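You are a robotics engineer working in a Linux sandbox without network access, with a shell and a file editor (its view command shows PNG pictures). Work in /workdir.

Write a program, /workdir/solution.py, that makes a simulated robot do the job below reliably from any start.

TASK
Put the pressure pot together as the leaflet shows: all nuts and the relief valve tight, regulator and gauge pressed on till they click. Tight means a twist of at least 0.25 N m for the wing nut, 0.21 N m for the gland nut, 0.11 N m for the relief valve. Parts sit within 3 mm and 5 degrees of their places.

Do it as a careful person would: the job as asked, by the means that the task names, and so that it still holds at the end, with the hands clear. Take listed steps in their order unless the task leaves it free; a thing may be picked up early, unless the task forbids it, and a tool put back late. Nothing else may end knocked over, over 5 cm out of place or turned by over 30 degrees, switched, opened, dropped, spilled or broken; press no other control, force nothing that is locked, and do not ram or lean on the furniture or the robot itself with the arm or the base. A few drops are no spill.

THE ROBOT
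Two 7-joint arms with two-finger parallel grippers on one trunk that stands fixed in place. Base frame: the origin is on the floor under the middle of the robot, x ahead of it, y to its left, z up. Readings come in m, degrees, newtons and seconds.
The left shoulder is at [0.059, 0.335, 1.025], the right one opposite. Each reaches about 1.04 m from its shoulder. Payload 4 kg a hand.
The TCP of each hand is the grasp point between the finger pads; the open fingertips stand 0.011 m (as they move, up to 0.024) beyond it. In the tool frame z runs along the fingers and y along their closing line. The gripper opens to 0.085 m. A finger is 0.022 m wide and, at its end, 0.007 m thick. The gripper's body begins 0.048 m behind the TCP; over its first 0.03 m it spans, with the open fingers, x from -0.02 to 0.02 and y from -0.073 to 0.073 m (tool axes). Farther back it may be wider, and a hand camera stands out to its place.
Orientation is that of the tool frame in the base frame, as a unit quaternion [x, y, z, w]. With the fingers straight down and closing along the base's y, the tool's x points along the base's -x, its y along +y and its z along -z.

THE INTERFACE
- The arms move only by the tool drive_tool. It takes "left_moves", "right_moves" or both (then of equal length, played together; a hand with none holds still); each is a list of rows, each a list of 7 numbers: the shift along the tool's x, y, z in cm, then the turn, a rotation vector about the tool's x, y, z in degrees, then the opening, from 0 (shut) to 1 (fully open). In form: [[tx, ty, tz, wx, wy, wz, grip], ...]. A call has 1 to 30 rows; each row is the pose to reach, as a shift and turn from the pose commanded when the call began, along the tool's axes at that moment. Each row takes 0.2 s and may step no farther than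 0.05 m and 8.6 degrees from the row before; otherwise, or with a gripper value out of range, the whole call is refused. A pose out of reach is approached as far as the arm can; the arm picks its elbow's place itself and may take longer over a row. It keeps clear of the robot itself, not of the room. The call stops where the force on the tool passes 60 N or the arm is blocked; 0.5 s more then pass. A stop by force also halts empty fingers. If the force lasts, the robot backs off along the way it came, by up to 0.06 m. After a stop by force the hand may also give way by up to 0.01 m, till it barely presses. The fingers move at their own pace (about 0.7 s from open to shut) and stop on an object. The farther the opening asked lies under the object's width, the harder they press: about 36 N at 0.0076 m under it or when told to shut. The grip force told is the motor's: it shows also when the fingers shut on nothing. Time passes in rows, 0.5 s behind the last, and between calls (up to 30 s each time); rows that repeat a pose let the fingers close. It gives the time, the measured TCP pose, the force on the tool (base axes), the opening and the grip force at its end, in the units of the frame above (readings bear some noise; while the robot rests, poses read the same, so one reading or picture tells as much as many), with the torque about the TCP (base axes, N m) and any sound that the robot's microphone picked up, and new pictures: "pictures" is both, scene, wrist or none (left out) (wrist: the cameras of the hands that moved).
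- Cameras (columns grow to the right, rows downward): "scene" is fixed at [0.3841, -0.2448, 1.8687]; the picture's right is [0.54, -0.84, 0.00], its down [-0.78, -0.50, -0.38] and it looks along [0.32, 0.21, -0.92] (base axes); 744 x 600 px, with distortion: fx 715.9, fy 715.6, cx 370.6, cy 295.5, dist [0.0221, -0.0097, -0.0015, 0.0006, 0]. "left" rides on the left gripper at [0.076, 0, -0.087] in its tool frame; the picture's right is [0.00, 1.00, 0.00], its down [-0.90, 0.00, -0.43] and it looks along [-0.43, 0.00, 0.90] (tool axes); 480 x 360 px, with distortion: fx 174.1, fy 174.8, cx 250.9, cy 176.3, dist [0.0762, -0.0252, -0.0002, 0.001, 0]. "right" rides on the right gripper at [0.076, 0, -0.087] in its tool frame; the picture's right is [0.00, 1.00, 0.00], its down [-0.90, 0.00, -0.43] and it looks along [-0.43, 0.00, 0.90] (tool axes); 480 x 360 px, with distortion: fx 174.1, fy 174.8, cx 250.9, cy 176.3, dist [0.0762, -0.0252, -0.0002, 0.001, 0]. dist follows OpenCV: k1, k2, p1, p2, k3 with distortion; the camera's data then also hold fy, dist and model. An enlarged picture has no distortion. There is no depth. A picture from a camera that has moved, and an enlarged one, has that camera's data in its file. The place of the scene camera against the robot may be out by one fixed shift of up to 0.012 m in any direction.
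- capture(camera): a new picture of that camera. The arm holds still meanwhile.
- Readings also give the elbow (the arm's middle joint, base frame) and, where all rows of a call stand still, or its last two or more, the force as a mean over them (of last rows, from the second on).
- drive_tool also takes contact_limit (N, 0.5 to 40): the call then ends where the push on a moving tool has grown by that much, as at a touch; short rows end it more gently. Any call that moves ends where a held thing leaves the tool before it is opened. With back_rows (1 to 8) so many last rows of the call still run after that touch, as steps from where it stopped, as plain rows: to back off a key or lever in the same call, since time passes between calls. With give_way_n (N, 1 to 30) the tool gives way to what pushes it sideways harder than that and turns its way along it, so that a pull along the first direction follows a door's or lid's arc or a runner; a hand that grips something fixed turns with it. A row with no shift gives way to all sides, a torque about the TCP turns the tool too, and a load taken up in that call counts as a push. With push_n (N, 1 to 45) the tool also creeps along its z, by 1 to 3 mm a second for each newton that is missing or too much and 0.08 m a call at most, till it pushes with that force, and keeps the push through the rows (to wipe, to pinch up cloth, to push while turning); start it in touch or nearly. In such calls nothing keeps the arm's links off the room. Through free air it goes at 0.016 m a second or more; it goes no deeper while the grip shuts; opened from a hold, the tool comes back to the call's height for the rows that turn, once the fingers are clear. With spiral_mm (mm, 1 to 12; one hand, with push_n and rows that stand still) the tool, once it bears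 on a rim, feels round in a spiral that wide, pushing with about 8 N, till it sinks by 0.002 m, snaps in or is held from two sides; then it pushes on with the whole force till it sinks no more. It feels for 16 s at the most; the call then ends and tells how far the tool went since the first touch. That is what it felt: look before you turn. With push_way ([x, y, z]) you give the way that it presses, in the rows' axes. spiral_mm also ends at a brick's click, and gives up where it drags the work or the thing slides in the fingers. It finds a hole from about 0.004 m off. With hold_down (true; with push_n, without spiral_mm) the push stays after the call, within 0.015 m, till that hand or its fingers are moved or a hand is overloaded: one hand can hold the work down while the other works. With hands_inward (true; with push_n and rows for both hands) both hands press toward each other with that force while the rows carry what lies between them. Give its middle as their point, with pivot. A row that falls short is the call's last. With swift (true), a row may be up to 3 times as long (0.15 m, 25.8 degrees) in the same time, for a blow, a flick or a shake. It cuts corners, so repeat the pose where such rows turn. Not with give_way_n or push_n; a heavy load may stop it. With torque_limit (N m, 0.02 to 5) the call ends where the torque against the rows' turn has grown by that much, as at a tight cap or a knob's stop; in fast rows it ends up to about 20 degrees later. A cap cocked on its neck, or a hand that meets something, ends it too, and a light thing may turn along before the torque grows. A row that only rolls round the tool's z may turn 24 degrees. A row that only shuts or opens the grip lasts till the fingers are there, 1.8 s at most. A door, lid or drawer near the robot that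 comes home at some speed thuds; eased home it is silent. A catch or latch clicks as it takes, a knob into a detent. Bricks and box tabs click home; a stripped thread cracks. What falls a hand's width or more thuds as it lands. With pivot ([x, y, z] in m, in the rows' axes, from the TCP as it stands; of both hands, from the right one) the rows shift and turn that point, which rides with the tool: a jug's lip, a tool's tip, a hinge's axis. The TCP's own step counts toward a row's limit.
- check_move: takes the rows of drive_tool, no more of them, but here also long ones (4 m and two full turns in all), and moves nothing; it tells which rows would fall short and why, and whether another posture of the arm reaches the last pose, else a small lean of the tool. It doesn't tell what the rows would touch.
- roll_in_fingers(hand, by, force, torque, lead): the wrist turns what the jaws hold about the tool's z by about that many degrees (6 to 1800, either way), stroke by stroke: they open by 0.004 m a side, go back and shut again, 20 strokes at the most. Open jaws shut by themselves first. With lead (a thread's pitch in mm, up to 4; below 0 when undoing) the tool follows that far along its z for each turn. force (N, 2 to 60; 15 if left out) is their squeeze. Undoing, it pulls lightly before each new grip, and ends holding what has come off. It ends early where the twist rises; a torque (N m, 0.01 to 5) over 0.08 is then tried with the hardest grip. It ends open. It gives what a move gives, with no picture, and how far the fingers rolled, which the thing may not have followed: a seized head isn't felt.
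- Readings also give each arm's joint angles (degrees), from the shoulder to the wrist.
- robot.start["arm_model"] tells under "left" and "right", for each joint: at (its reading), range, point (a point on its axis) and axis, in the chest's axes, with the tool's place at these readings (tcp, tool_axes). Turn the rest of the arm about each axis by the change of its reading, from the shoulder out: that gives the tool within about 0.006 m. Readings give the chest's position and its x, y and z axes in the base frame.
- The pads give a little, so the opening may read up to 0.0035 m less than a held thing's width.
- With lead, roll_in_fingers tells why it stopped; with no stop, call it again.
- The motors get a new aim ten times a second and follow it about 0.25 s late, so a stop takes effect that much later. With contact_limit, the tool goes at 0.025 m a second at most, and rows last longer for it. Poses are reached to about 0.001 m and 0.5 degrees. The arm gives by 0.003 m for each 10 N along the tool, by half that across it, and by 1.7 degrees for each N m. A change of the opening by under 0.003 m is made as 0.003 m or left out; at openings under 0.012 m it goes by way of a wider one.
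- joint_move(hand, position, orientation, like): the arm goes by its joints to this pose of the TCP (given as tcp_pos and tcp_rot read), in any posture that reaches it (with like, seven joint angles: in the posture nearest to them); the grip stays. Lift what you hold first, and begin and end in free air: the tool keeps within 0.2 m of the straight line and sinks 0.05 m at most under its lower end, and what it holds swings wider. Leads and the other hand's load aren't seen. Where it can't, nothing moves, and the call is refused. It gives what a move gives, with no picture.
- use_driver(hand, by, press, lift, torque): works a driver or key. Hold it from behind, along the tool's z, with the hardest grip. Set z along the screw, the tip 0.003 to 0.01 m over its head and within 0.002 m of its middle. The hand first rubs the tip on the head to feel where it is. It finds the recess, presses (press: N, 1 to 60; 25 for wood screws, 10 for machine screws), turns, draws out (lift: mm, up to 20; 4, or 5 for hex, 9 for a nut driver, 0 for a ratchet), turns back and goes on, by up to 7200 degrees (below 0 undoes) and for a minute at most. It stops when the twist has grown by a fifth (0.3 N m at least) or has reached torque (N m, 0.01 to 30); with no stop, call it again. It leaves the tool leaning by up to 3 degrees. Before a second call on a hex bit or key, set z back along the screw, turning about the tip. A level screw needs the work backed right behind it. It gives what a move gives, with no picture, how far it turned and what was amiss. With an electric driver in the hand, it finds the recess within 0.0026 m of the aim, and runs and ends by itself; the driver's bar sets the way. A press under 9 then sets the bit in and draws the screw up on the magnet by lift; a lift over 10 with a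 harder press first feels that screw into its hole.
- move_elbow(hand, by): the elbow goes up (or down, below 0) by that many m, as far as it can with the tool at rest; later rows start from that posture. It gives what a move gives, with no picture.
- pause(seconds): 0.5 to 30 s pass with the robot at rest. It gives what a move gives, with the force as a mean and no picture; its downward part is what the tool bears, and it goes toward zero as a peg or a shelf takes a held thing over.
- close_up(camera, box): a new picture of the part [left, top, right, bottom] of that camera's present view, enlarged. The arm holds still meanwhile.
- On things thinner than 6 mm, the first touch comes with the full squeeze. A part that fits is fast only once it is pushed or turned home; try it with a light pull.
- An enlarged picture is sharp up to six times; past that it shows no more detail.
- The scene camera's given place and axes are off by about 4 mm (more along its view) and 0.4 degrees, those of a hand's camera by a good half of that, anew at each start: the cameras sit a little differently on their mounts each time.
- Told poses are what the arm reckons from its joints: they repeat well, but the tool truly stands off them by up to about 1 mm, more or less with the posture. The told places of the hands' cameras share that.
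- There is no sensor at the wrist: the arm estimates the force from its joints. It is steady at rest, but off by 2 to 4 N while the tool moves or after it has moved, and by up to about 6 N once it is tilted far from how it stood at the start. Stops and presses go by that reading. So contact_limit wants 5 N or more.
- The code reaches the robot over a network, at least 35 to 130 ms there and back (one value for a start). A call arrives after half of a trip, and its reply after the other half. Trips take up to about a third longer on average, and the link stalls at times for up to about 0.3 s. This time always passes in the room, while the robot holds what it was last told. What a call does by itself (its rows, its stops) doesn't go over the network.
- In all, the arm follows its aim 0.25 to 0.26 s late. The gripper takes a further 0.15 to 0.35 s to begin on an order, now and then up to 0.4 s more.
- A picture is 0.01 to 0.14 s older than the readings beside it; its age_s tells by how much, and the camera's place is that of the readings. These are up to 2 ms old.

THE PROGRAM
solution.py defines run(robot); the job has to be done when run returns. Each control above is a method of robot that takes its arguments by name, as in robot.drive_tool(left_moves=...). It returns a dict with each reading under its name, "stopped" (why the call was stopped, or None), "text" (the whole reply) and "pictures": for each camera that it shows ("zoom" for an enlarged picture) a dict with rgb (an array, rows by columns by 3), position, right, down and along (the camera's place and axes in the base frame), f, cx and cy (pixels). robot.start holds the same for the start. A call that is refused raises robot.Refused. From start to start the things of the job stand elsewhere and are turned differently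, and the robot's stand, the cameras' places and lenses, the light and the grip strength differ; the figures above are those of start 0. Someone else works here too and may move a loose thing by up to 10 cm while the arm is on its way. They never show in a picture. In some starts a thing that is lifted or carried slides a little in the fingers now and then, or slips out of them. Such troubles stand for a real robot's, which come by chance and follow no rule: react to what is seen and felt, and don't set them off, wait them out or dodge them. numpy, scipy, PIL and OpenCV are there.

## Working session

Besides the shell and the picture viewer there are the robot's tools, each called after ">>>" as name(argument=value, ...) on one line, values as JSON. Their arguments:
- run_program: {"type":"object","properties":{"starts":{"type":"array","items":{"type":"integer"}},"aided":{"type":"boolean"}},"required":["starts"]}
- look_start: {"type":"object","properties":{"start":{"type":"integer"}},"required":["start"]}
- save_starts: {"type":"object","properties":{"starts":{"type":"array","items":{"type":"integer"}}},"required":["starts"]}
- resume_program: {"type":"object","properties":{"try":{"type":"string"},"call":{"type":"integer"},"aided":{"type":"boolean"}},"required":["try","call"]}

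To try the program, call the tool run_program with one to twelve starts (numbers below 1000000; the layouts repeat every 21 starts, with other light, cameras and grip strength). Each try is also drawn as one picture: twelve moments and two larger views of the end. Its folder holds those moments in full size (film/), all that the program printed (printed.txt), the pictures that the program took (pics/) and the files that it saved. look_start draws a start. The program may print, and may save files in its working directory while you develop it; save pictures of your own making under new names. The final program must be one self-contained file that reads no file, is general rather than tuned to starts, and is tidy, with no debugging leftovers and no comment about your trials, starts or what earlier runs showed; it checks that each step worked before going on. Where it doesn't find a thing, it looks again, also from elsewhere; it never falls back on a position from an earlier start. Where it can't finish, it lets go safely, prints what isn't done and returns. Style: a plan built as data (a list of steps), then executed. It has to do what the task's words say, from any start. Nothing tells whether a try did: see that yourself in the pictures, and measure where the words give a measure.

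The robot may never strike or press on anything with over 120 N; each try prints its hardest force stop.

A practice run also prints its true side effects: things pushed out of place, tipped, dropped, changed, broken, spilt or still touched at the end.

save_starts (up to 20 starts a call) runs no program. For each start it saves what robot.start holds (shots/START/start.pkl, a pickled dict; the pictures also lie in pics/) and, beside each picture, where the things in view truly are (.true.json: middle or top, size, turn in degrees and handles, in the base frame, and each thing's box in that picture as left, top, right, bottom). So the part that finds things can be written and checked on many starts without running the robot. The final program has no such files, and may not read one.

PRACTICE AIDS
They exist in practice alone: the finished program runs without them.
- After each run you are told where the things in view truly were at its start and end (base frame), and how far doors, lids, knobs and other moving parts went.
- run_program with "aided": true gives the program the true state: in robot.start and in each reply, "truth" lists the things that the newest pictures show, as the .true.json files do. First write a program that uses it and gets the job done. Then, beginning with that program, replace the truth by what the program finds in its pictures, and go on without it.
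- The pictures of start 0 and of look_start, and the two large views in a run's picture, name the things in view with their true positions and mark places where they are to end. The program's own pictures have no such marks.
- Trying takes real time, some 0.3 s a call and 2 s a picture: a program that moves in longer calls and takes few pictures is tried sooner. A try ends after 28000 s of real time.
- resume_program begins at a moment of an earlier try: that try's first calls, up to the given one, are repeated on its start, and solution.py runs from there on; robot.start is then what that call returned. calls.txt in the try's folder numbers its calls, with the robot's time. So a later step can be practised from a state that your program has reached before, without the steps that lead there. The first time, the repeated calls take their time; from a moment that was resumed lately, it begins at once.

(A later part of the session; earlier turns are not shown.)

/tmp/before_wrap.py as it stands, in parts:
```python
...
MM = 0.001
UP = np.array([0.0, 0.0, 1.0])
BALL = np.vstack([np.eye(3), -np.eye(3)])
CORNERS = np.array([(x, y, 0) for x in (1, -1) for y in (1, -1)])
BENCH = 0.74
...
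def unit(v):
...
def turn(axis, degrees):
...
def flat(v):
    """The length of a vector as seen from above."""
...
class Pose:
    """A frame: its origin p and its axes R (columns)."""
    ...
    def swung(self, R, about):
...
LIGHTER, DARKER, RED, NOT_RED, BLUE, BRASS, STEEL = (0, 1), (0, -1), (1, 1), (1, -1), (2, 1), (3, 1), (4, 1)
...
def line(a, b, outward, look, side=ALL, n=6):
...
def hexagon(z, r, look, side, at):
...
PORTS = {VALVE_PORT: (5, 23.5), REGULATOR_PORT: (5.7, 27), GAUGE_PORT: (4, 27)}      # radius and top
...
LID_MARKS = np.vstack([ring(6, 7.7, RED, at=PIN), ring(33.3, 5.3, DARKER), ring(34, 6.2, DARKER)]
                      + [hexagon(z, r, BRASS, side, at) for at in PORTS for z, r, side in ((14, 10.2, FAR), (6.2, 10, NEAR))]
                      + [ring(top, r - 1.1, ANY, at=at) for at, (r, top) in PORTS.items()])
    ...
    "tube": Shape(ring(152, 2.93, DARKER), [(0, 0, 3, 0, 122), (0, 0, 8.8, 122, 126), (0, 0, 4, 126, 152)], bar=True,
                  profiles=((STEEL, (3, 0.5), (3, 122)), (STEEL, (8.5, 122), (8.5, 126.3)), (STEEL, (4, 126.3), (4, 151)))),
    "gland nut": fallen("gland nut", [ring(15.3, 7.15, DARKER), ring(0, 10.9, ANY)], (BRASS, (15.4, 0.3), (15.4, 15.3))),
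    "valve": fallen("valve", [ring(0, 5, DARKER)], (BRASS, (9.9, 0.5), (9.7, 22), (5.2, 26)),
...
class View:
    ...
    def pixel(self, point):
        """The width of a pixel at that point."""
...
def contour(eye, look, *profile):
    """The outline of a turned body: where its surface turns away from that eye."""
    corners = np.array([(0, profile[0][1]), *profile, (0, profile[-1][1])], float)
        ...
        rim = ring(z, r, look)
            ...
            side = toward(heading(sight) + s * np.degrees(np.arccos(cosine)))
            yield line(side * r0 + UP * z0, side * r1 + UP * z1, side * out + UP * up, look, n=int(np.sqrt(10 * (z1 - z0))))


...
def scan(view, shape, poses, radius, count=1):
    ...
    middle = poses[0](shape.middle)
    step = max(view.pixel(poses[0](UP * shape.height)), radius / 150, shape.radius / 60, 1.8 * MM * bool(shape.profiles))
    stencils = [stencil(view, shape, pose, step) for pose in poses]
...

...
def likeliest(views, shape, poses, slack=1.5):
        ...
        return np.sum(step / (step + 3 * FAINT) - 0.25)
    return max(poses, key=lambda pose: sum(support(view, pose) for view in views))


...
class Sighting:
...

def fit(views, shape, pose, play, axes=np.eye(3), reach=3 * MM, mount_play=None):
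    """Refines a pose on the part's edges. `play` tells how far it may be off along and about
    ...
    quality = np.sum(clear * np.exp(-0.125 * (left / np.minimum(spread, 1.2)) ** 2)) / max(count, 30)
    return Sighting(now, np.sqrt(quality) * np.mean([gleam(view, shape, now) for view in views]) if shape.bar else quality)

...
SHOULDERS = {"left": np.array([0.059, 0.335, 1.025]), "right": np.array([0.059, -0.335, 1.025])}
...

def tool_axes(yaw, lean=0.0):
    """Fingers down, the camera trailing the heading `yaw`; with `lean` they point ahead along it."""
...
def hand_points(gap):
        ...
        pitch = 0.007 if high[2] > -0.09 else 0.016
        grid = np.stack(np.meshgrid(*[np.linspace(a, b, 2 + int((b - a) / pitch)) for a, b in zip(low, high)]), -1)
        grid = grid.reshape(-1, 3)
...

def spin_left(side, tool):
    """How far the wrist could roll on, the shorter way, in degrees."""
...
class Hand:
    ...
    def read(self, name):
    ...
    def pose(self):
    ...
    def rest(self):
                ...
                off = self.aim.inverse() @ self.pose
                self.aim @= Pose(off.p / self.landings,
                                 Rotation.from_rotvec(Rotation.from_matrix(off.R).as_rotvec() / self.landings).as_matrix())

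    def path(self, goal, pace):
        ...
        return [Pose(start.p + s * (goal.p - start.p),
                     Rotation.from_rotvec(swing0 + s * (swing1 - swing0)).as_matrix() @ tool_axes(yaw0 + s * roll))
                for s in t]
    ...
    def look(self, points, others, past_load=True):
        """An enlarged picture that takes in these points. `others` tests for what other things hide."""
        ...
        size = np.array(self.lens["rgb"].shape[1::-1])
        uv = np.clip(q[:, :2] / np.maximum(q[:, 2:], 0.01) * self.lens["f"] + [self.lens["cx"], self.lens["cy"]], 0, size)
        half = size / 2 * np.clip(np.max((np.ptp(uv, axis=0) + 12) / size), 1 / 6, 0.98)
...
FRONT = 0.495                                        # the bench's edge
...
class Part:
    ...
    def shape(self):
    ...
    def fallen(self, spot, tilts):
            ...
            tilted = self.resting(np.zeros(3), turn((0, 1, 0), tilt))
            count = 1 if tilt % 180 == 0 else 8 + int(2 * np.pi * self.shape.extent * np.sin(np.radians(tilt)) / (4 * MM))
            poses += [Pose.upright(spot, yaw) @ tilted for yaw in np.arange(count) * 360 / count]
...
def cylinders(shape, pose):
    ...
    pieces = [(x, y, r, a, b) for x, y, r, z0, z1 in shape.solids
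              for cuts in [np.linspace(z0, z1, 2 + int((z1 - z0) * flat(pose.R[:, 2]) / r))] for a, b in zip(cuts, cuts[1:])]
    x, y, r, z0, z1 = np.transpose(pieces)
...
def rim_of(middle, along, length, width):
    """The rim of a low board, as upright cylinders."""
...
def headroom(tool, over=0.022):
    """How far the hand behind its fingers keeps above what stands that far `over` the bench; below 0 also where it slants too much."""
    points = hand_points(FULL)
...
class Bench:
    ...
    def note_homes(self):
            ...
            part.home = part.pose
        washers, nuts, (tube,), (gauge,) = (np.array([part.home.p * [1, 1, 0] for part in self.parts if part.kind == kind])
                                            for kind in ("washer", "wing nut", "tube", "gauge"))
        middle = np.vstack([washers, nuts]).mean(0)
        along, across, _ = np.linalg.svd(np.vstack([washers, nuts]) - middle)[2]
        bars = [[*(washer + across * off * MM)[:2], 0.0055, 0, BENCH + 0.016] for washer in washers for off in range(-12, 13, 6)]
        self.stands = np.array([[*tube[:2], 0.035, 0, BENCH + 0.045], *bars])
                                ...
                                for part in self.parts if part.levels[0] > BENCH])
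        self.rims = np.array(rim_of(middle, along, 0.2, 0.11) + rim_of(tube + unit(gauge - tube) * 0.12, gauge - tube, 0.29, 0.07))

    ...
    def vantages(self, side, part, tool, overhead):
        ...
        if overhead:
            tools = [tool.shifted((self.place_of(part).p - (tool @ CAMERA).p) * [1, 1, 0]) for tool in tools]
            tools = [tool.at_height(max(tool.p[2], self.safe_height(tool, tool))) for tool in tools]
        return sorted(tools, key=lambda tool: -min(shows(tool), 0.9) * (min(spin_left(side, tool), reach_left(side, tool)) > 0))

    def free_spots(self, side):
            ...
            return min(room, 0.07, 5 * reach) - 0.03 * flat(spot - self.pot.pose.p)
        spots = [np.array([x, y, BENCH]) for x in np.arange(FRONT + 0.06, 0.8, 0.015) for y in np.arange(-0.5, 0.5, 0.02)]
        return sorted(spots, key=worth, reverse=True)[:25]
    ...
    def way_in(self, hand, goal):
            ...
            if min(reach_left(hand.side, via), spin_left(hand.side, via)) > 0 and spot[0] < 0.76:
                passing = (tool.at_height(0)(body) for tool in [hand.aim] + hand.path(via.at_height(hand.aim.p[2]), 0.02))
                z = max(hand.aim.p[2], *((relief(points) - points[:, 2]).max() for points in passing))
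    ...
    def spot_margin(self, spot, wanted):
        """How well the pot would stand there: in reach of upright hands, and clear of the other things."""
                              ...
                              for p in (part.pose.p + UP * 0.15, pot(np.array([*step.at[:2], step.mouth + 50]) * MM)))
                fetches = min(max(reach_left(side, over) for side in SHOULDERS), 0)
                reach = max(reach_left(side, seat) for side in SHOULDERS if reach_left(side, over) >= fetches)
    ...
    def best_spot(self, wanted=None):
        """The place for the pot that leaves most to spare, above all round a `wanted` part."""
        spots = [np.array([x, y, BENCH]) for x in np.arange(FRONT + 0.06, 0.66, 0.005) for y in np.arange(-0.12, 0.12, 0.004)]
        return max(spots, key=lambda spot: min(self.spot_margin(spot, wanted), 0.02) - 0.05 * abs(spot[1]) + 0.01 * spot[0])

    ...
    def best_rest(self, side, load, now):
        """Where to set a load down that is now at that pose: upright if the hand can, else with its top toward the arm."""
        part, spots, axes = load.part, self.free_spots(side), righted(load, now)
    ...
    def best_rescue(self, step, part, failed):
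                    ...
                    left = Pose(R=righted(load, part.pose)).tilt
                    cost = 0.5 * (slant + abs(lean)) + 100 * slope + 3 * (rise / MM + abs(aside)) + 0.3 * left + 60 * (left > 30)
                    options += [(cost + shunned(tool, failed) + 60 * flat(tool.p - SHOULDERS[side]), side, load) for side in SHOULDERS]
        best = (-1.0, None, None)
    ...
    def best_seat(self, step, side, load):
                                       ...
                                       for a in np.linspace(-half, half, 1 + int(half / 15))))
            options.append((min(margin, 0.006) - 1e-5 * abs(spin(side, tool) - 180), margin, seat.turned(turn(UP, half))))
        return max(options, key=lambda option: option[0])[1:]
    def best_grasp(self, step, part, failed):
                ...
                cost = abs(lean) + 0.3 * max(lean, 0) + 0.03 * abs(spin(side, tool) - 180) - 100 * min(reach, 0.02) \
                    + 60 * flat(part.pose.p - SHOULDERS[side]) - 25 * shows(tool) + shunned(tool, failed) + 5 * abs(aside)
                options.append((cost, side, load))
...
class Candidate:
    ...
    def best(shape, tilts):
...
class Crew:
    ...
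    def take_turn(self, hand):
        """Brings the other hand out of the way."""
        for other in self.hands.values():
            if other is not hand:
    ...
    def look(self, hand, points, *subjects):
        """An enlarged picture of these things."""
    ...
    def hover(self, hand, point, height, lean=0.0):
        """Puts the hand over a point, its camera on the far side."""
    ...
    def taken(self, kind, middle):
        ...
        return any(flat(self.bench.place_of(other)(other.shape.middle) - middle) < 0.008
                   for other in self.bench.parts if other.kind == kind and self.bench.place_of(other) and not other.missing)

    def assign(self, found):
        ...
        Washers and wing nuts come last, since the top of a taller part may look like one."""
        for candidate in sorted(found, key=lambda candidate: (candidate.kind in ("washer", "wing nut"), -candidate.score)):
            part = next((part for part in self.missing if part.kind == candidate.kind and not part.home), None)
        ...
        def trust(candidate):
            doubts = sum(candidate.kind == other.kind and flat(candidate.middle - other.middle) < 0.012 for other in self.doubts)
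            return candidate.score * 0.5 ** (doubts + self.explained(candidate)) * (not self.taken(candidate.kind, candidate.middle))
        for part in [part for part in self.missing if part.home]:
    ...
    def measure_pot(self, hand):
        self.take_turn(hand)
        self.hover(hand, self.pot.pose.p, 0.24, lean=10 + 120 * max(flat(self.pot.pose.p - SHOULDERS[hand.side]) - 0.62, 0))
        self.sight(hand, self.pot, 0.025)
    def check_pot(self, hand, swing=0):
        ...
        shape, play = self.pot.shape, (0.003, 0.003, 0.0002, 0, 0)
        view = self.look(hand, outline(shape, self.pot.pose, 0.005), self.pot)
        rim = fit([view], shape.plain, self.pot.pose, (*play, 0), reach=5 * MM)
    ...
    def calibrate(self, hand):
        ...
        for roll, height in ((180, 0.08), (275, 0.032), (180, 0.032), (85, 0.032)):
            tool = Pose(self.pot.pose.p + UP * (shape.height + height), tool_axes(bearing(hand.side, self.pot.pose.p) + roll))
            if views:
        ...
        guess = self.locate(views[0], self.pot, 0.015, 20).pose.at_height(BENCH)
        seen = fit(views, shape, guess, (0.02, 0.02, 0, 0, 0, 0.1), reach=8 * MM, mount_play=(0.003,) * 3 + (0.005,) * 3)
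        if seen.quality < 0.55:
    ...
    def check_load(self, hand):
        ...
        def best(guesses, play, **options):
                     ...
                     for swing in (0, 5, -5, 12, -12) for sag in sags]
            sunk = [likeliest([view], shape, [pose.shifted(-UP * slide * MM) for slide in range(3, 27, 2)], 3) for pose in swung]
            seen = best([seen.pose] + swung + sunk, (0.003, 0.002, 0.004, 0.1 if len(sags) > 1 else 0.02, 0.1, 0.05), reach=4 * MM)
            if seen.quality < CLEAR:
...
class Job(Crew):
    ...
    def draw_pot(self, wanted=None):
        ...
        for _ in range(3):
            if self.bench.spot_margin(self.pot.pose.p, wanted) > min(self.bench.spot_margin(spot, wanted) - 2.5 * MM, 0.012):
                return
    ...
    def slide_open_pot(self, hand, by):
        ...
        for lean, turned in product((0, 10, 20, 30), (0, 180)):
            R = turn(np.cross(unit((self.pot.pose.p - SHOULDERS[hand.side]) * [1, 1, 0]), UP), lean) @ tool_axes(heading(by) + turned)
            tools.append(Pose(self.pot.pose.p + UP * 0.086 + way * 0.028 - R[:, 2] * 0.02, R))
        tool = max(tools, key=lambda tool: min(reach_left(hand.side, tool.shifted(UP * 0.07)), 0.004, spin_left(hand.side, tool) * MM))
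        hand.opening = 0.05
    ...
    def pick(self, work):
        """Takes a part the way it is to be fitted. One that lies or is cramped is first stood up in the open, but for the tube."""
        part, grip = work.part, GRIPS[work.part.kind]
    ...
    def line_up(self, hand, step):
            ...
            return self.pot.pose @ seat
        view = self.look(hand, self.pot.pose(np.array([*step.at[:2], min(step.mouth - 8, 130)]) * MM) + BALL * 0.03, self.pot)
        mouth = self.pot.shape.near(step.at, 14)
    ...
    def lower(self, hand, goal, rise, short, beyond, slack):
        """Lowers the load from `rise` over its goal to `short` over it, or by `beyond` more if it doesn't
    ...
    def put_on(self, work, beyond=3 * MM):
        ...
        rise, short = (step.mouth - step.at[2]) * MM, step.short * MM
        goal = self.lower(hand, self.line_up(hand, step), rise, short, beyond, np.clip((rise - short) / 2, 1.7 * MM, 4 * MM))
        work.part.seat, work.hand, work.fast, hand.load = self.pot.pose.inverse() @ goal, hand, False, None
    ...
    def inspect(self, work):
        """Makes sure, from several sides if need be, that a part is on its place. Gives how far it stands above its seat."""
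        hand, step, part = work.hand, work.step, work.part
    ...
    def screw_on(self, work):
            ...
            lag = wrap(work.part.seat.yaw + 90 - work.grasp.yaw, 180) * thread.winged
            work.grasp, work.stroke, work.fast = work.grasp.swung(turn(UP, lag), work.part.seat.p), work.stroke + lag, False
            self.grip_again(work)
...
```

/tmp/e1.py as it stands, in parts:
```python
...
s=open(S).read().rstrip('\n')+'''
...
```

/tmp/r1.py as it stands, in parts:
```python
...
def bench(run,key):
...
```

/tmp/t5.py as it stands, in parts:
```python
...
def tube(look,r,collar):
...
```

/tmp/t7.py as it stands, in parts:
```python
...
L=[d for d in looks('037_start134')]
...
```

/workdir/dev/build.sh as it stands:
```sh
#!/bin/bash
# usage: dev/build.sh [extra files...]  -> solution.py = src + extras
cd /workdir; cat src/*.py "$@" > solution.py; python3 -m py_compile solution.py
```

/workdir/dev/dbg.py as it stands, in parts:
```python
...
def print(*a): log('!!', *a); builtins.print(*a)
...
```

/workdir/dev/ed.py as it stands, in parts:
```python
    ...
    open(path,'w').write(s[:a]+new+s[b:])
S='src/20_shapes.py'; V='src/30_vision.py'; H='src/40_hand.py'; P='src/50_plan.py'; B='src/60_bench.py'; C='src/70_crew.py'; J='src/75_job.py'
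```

```bash
cd /workdir && cp -r src dev/src_044b && cat > /tmp/wrap.py <<'EOF'
import re
def brk(f, anchor, before, indent=None, prefix=''):
    """break the line holding `anchor` before the text `before`"""
    p='src/%s.py'%f; L=open(p).read().split('\n')
    idx=[i for i,l in enumerate(L) if anchor in l and len(l)>120]
    assert len(idx)==1,(f,anchor,idx)
    i=idx[0]; l=L[i]; k=l.index(before)
    if indent is None:
        # align with innermost open bracket
        st=[]; q=None
        for j,c in enumerate(l[:k]):
            if q: q=None if c==q else q
            elif c in '"\'': q=c
            elif c in '([{': st.append(j)
            elif c in ')]}':
                if st: st.pop()
        indent=st[-1]+1 if st else len(l)-len(l.lstrip())
    L[i:i+1]=[l[:k].rstrip()+prefix,' '*indent+l[k:]]
    open(p,'w').write('\n'.join(L))
def sub(f,a,b):
    p='src/%s.py'%f; s=open(p).read(); assert s.count(a)==1,(f,a); open(p,'w').write(s.replace(a,b))
brk('20_shapes','hexagon(z, r, BRASS, side, at) for at in PORTS','for z, r, side in')
brk('20_shapes','(STEEL, (3, 0.5), (3, 122))','(STEEL, (4, 126.3)')
brk('20_shapes','"gland nut": fallen','(BRASS, (15.4, 0.3)')
brk('30_vision','yield line(side * r0','n=int(np.sqrt')
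brk('30_vision','step = max(view.pixel(poses[0]','1.8 * MM')
brk('30_vision','return Sighting(now, np.sqrt(quality)','if shape.bar else')
sub('40_hand','''                self.aim @= Pose(off.p / self.landings,
                                 Rotation.from_rotvec(Rotation.from_matrix(off.R).as_rotvec() / self.landings).as_matrix())''',
'''                share = Rotation.from_rotvec(Rotation.from_matrix(off.R).as_rotvec() / self.landings)
                self.aim @= Pose(off.p / self.landings, share.as_matrix())''')
brk('40_hand','uv = np.clip(q[:, :2]','0, size)')
sub('60_bench','''            count = 1 if tilt % 180 == 0 else 8 + int(2 * np.pi * self.shape.extent * np.sin(np.radians(tilt)) / (4 * MM))''',
'''            girth = 2 * np.pi * self.shape.extent * np.sin(np.radians(tilt))
            count = 1 if tilt % 180 == 0 else 8 + int(girth / (4 * MM))''')
brk('60_bench','for cuts in [np.linspace','for a, b in zip',14)
sub('60_bench','"""How far the hand behind its fingers keeps above what stands that far `over` the bench; below 0 also where it slants too much."""',
 '"""How far the hand\'s body keeps above what stands that far `over` the bench; below 0 if it slants too much."""')
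sub('60_bench','''        washers, nuts, (tube,), (gauge,) = (np.array([part.home.p * [1, 1, 0] for part in self.parts if part.kind == kind])
                                            for kind in ("washer", "wing nut", "tube", "gauge"))''',
'''        washers, nuts, (tube,), (gauge,) = (
            np.array([part.home.p * [1, 1, 0] for part in self.parts if part.kind == kind])
            for kind in ("washer", "wing nut", "tube", "gauge"))''')
brk('60_bench','bars = [[*(washer','for washer in washers')
brk('60_bench','self.rims = np.array(rim_of','+ rim_of(tube')
brk('60_bench','return sorted(tools, key=lambda tool: -min(shows','* (min(spin_left')
brk('60_bench','np.arange(FRONT + 0.06, 0.8','for x in')
brk('60_bench','passing = (tool.at_height','for tool in')
brk('60_bench','np.arange(FRONT + 0.06, 0.66','for x in')
brk('60_bench','return max(spots, key=lambda spot: min(self.spot_margin','key=lambda')
sub('60_bench','"""Where to set a load down that is now at that pose: upright if the hand can, else with its top toward the arm."""',
 '"""Where to set down a load now at that pose: upright if the hand can, else with its top toward the arm."""')
brk('60_bench','cost = 0.5 * (slant','+ 0.3 * left',24,' \\')
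brk('60_bench','options += [(cost + shunned','for side in SHOULDERS')
brk('60_bench','options.append((min(margin, 0.006)','seat.turned')
brk('60_bench','+ 60 * flat(part.pose.p - SHOULDERS[side]) - 25','+ shunned',20,' \\')
brk('70_crew','for other in self.bench.parts if other.kind == kind and self.bench.place_of','if other.kind == kind',19)
brk('70_crew','for candidate in sorted(found','key=lambda')
brk('70_crew','doubts = sum(candidate.kind','for other in')
brk('70_crew','return candidate.score * 0.5','* (not self.taken',16,' \\')
brk('70_crew','self.hover(hand, self.pot.pose.p, 0.24','lean=10')
brk('70_crew','tool = Pose(self.pot.pose.p + UP * (shape.height','tool_axes(')
brk('70_crew','seen = fit(views, shape, guess, (0.02','mount_play')
brk('70_crew','sunk = [likeliest','for pose in swung')
brk('70_crew','seen = best([seen.pose] + swung','(0.003, 0.002')
sub('75_job','''            if self.bench.spot_margin(self.pot.pose.p, wanted) > min(self.bench.spot_margin(spot, wanted) - 2.5 * MM, 0.012):''',
'''            enough = min(self.bench.spot_margin(spot, wanted) - 2.5 * MM, 0.012)
            if self.bench.spot_margin(self.pot.pose.p, wanted) > enough:''')
brk('75_job','R = turn(np.cross(unit((self.pot','@ tool_axes',16,' \\')
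brk('75_job','tool = max(tools, key=lambda tool: min(reach_left','spin_left')
sub('75_job','"""Takes a part the way it is to be fitted. One that lies or is cramped is first stood up in the open, but for the tube."""',
 '"""Takes a part the way it is to be fitted. Lying or cramped, any but the tube is first stood in the open."""')
brk('75_job','view = self.look(hand, self.pot.pose(np.array([*step.at','self.pot)')
brk('75_job','goal = self.lower(hand, self.line_up','np.clip')
sub('75_job','"""Makes sure, from several sides if need be, that a part is on its place. Gives how far it stands above its seat."""',
 '"""Makes sure, from several sides if need be, that a part is on its place. Gives its height over its seat."""')
sub('75_job','''            work.grasp, work.stroke, work.fast = work.grasp.swung(turn(UP, lag), work.part.seat.p), work.stroke + lag, False''',
'''            work.grasp = work.grasp.swung(turn(UP, lag), work.part.seat.p)
            work.stroke, work.fast = work.stroke + lag, False''')
EOF
python3 /tmp/wrap.py && bash dev/build.sh && awk 'length>120{print FILENAME":"FNR":"$0}' src/*; python3 - <<'EOF'
import ast,difflib
a=ast.unparse(ast.parse(open('/tmp/before_wrap.py').read())).split('\n'); b=ast.unparse(ast.parse(open('/workdir/solution.py').read())).split('\n')
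for l in difflib.unified_diff(a,b,lineterm='',n=0): print(l[:200])
EOF
grep -n "share\|girth\|enough" src/*.py
```

```text
--- 
+++ 
@@ -578 +578,2 @@
-                self.aim @= Pose(off.p / self.landings, Rotation.from_rotvec(Rotation.from_matrix(off.R).as_rotvec() / self.landings).as_matrix())
+                share = Rotation.from_rotvec(Rotation.from_matrix(off.R).as_rotvec() / self.landings)
+                self.aim @= Pose(off.p / self.landings, share.as_matrix())
@@ -755 +756,2 @@
-            count = 1 if tilt % 180 == 0 else 8 + int(2 * np.pi * self.shape.extent * np.sin(np.radians(tilt)) / (4 * MM))
+            girth = 2 * np.pi * self.shape.extent * np.sin(np.radians(tilt))
+            count = 1 if tilt % 180 == 0 else 8 + int(girth / (4 * MM))
@@ -792 +794 @@
-    """How far the hand behind its fingers keeps above what stands that far `over` the bench; below 0 also where it slants too much."""
+    """How far the hand's body keeps above what stands that far `over` the bench; below 0 if it slants too much."""
@@ -960 +962 @@
-        """Where to set a load down that is now at that pose: upright if the hand can, else with its top toward the arm."""
+        """Where to set down a load now at that pose: upright if the hand can, else with its top toward the arm."""
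@@ -1440 +1442,2 @@
-            if self.bench.spot_margin(self.pot.pose.p, wanted) > min(self.bench.spot_margin(spot, wanted) - 2.5 * MM, 0.012):
+            enough = min(self.bench.spot_margin(spot, wanted) - 2.5 * MM, 0.012)
+            if self.bench.spot_margin(self.pot.pose.p, wanted) > enough:
@@ -1541 +1544 @@
-        """Takes a part the way it is to be fitted. One that lies or is cramped is first stood up in the open, but for the tube."""
+        """Takes a part the way it is to be fitted. Lying or cramped, any but the tube is first stood in the open."""
@@ -1642 +1645 @@
-        """Makes sure, from several sides if need be, that a part is on its place. Gives how far it stands above its seat."""
+        """Makes sure, from several sides if need be, that a part is on its place. Gives its height over its seat."""
@@ -1760 +1763,2 @@
-            work.grasp, work.stroke, work.fast = (work.grasp.swung(turn(UP, lag), work.part.seat.p), work.stroke + lag, False)
+            work.grasp = work.grasp.swung(turn(UP, lag), work.part.seat.p)
+            work.stroke, work.fast = (work.stroke + lag, False)
src/30_vision.py:223:    quality: float       # the share of the expected edges that lie where they should
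src/30_vision.py:246:    """The share of a bar's length over which it is paler than what lies to both sides of it."""
src/30_vision.py:259:    for share in (1, 0.7, 0.45, 0.3, 0.15, 0.1):
src/30_vision.py:265:            edge_misses(view, edges, now, share * reach, axes) for view, edges in seen if len(edges))))
src/30_vision.py:266:        spread = np.maximum(0.7, max(0.15 * MM, 0.3 * share * reach) / pixel)
src/40_hand.py:186:                share = Rotation.from_rotvec(Rotation.from_matrix(off.R).as_rotvec() / self.landings)
src/40_hand.py:187:                self.aim @= Pose(off.p / self.landings, share.as_matrix())
src/60_bench.py:61:            girth = 2 * np.pi * self.shape.extent * np.sin(np.radians(tilt))
src/60_bench.py:62:            count = 1 if tilt % 180 == 0 else 8 + int(girth / (4 * MM))
src/60_bench.py:182:        """A test for the share of a part that shows to the camera of a tool."""
src/75_job.py:88:            enough = min(self.bench.spot_margin(spot, wanted) - 2.5 * MM, 0.012)
src/75_job.py:89:            if self.bench.spot_margin(self.pot.pose.p, wanted) > enough:
src/75_job.py:359:        guess = likeliest([view], shape, [before.swung(turn(UP, -angle), axis).shifted(share * give)
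src/75_job.py:360:                                        for angle in np.arange(0, min(degrees, 40) + 5, 0.7) for share in (0, 1)])
```

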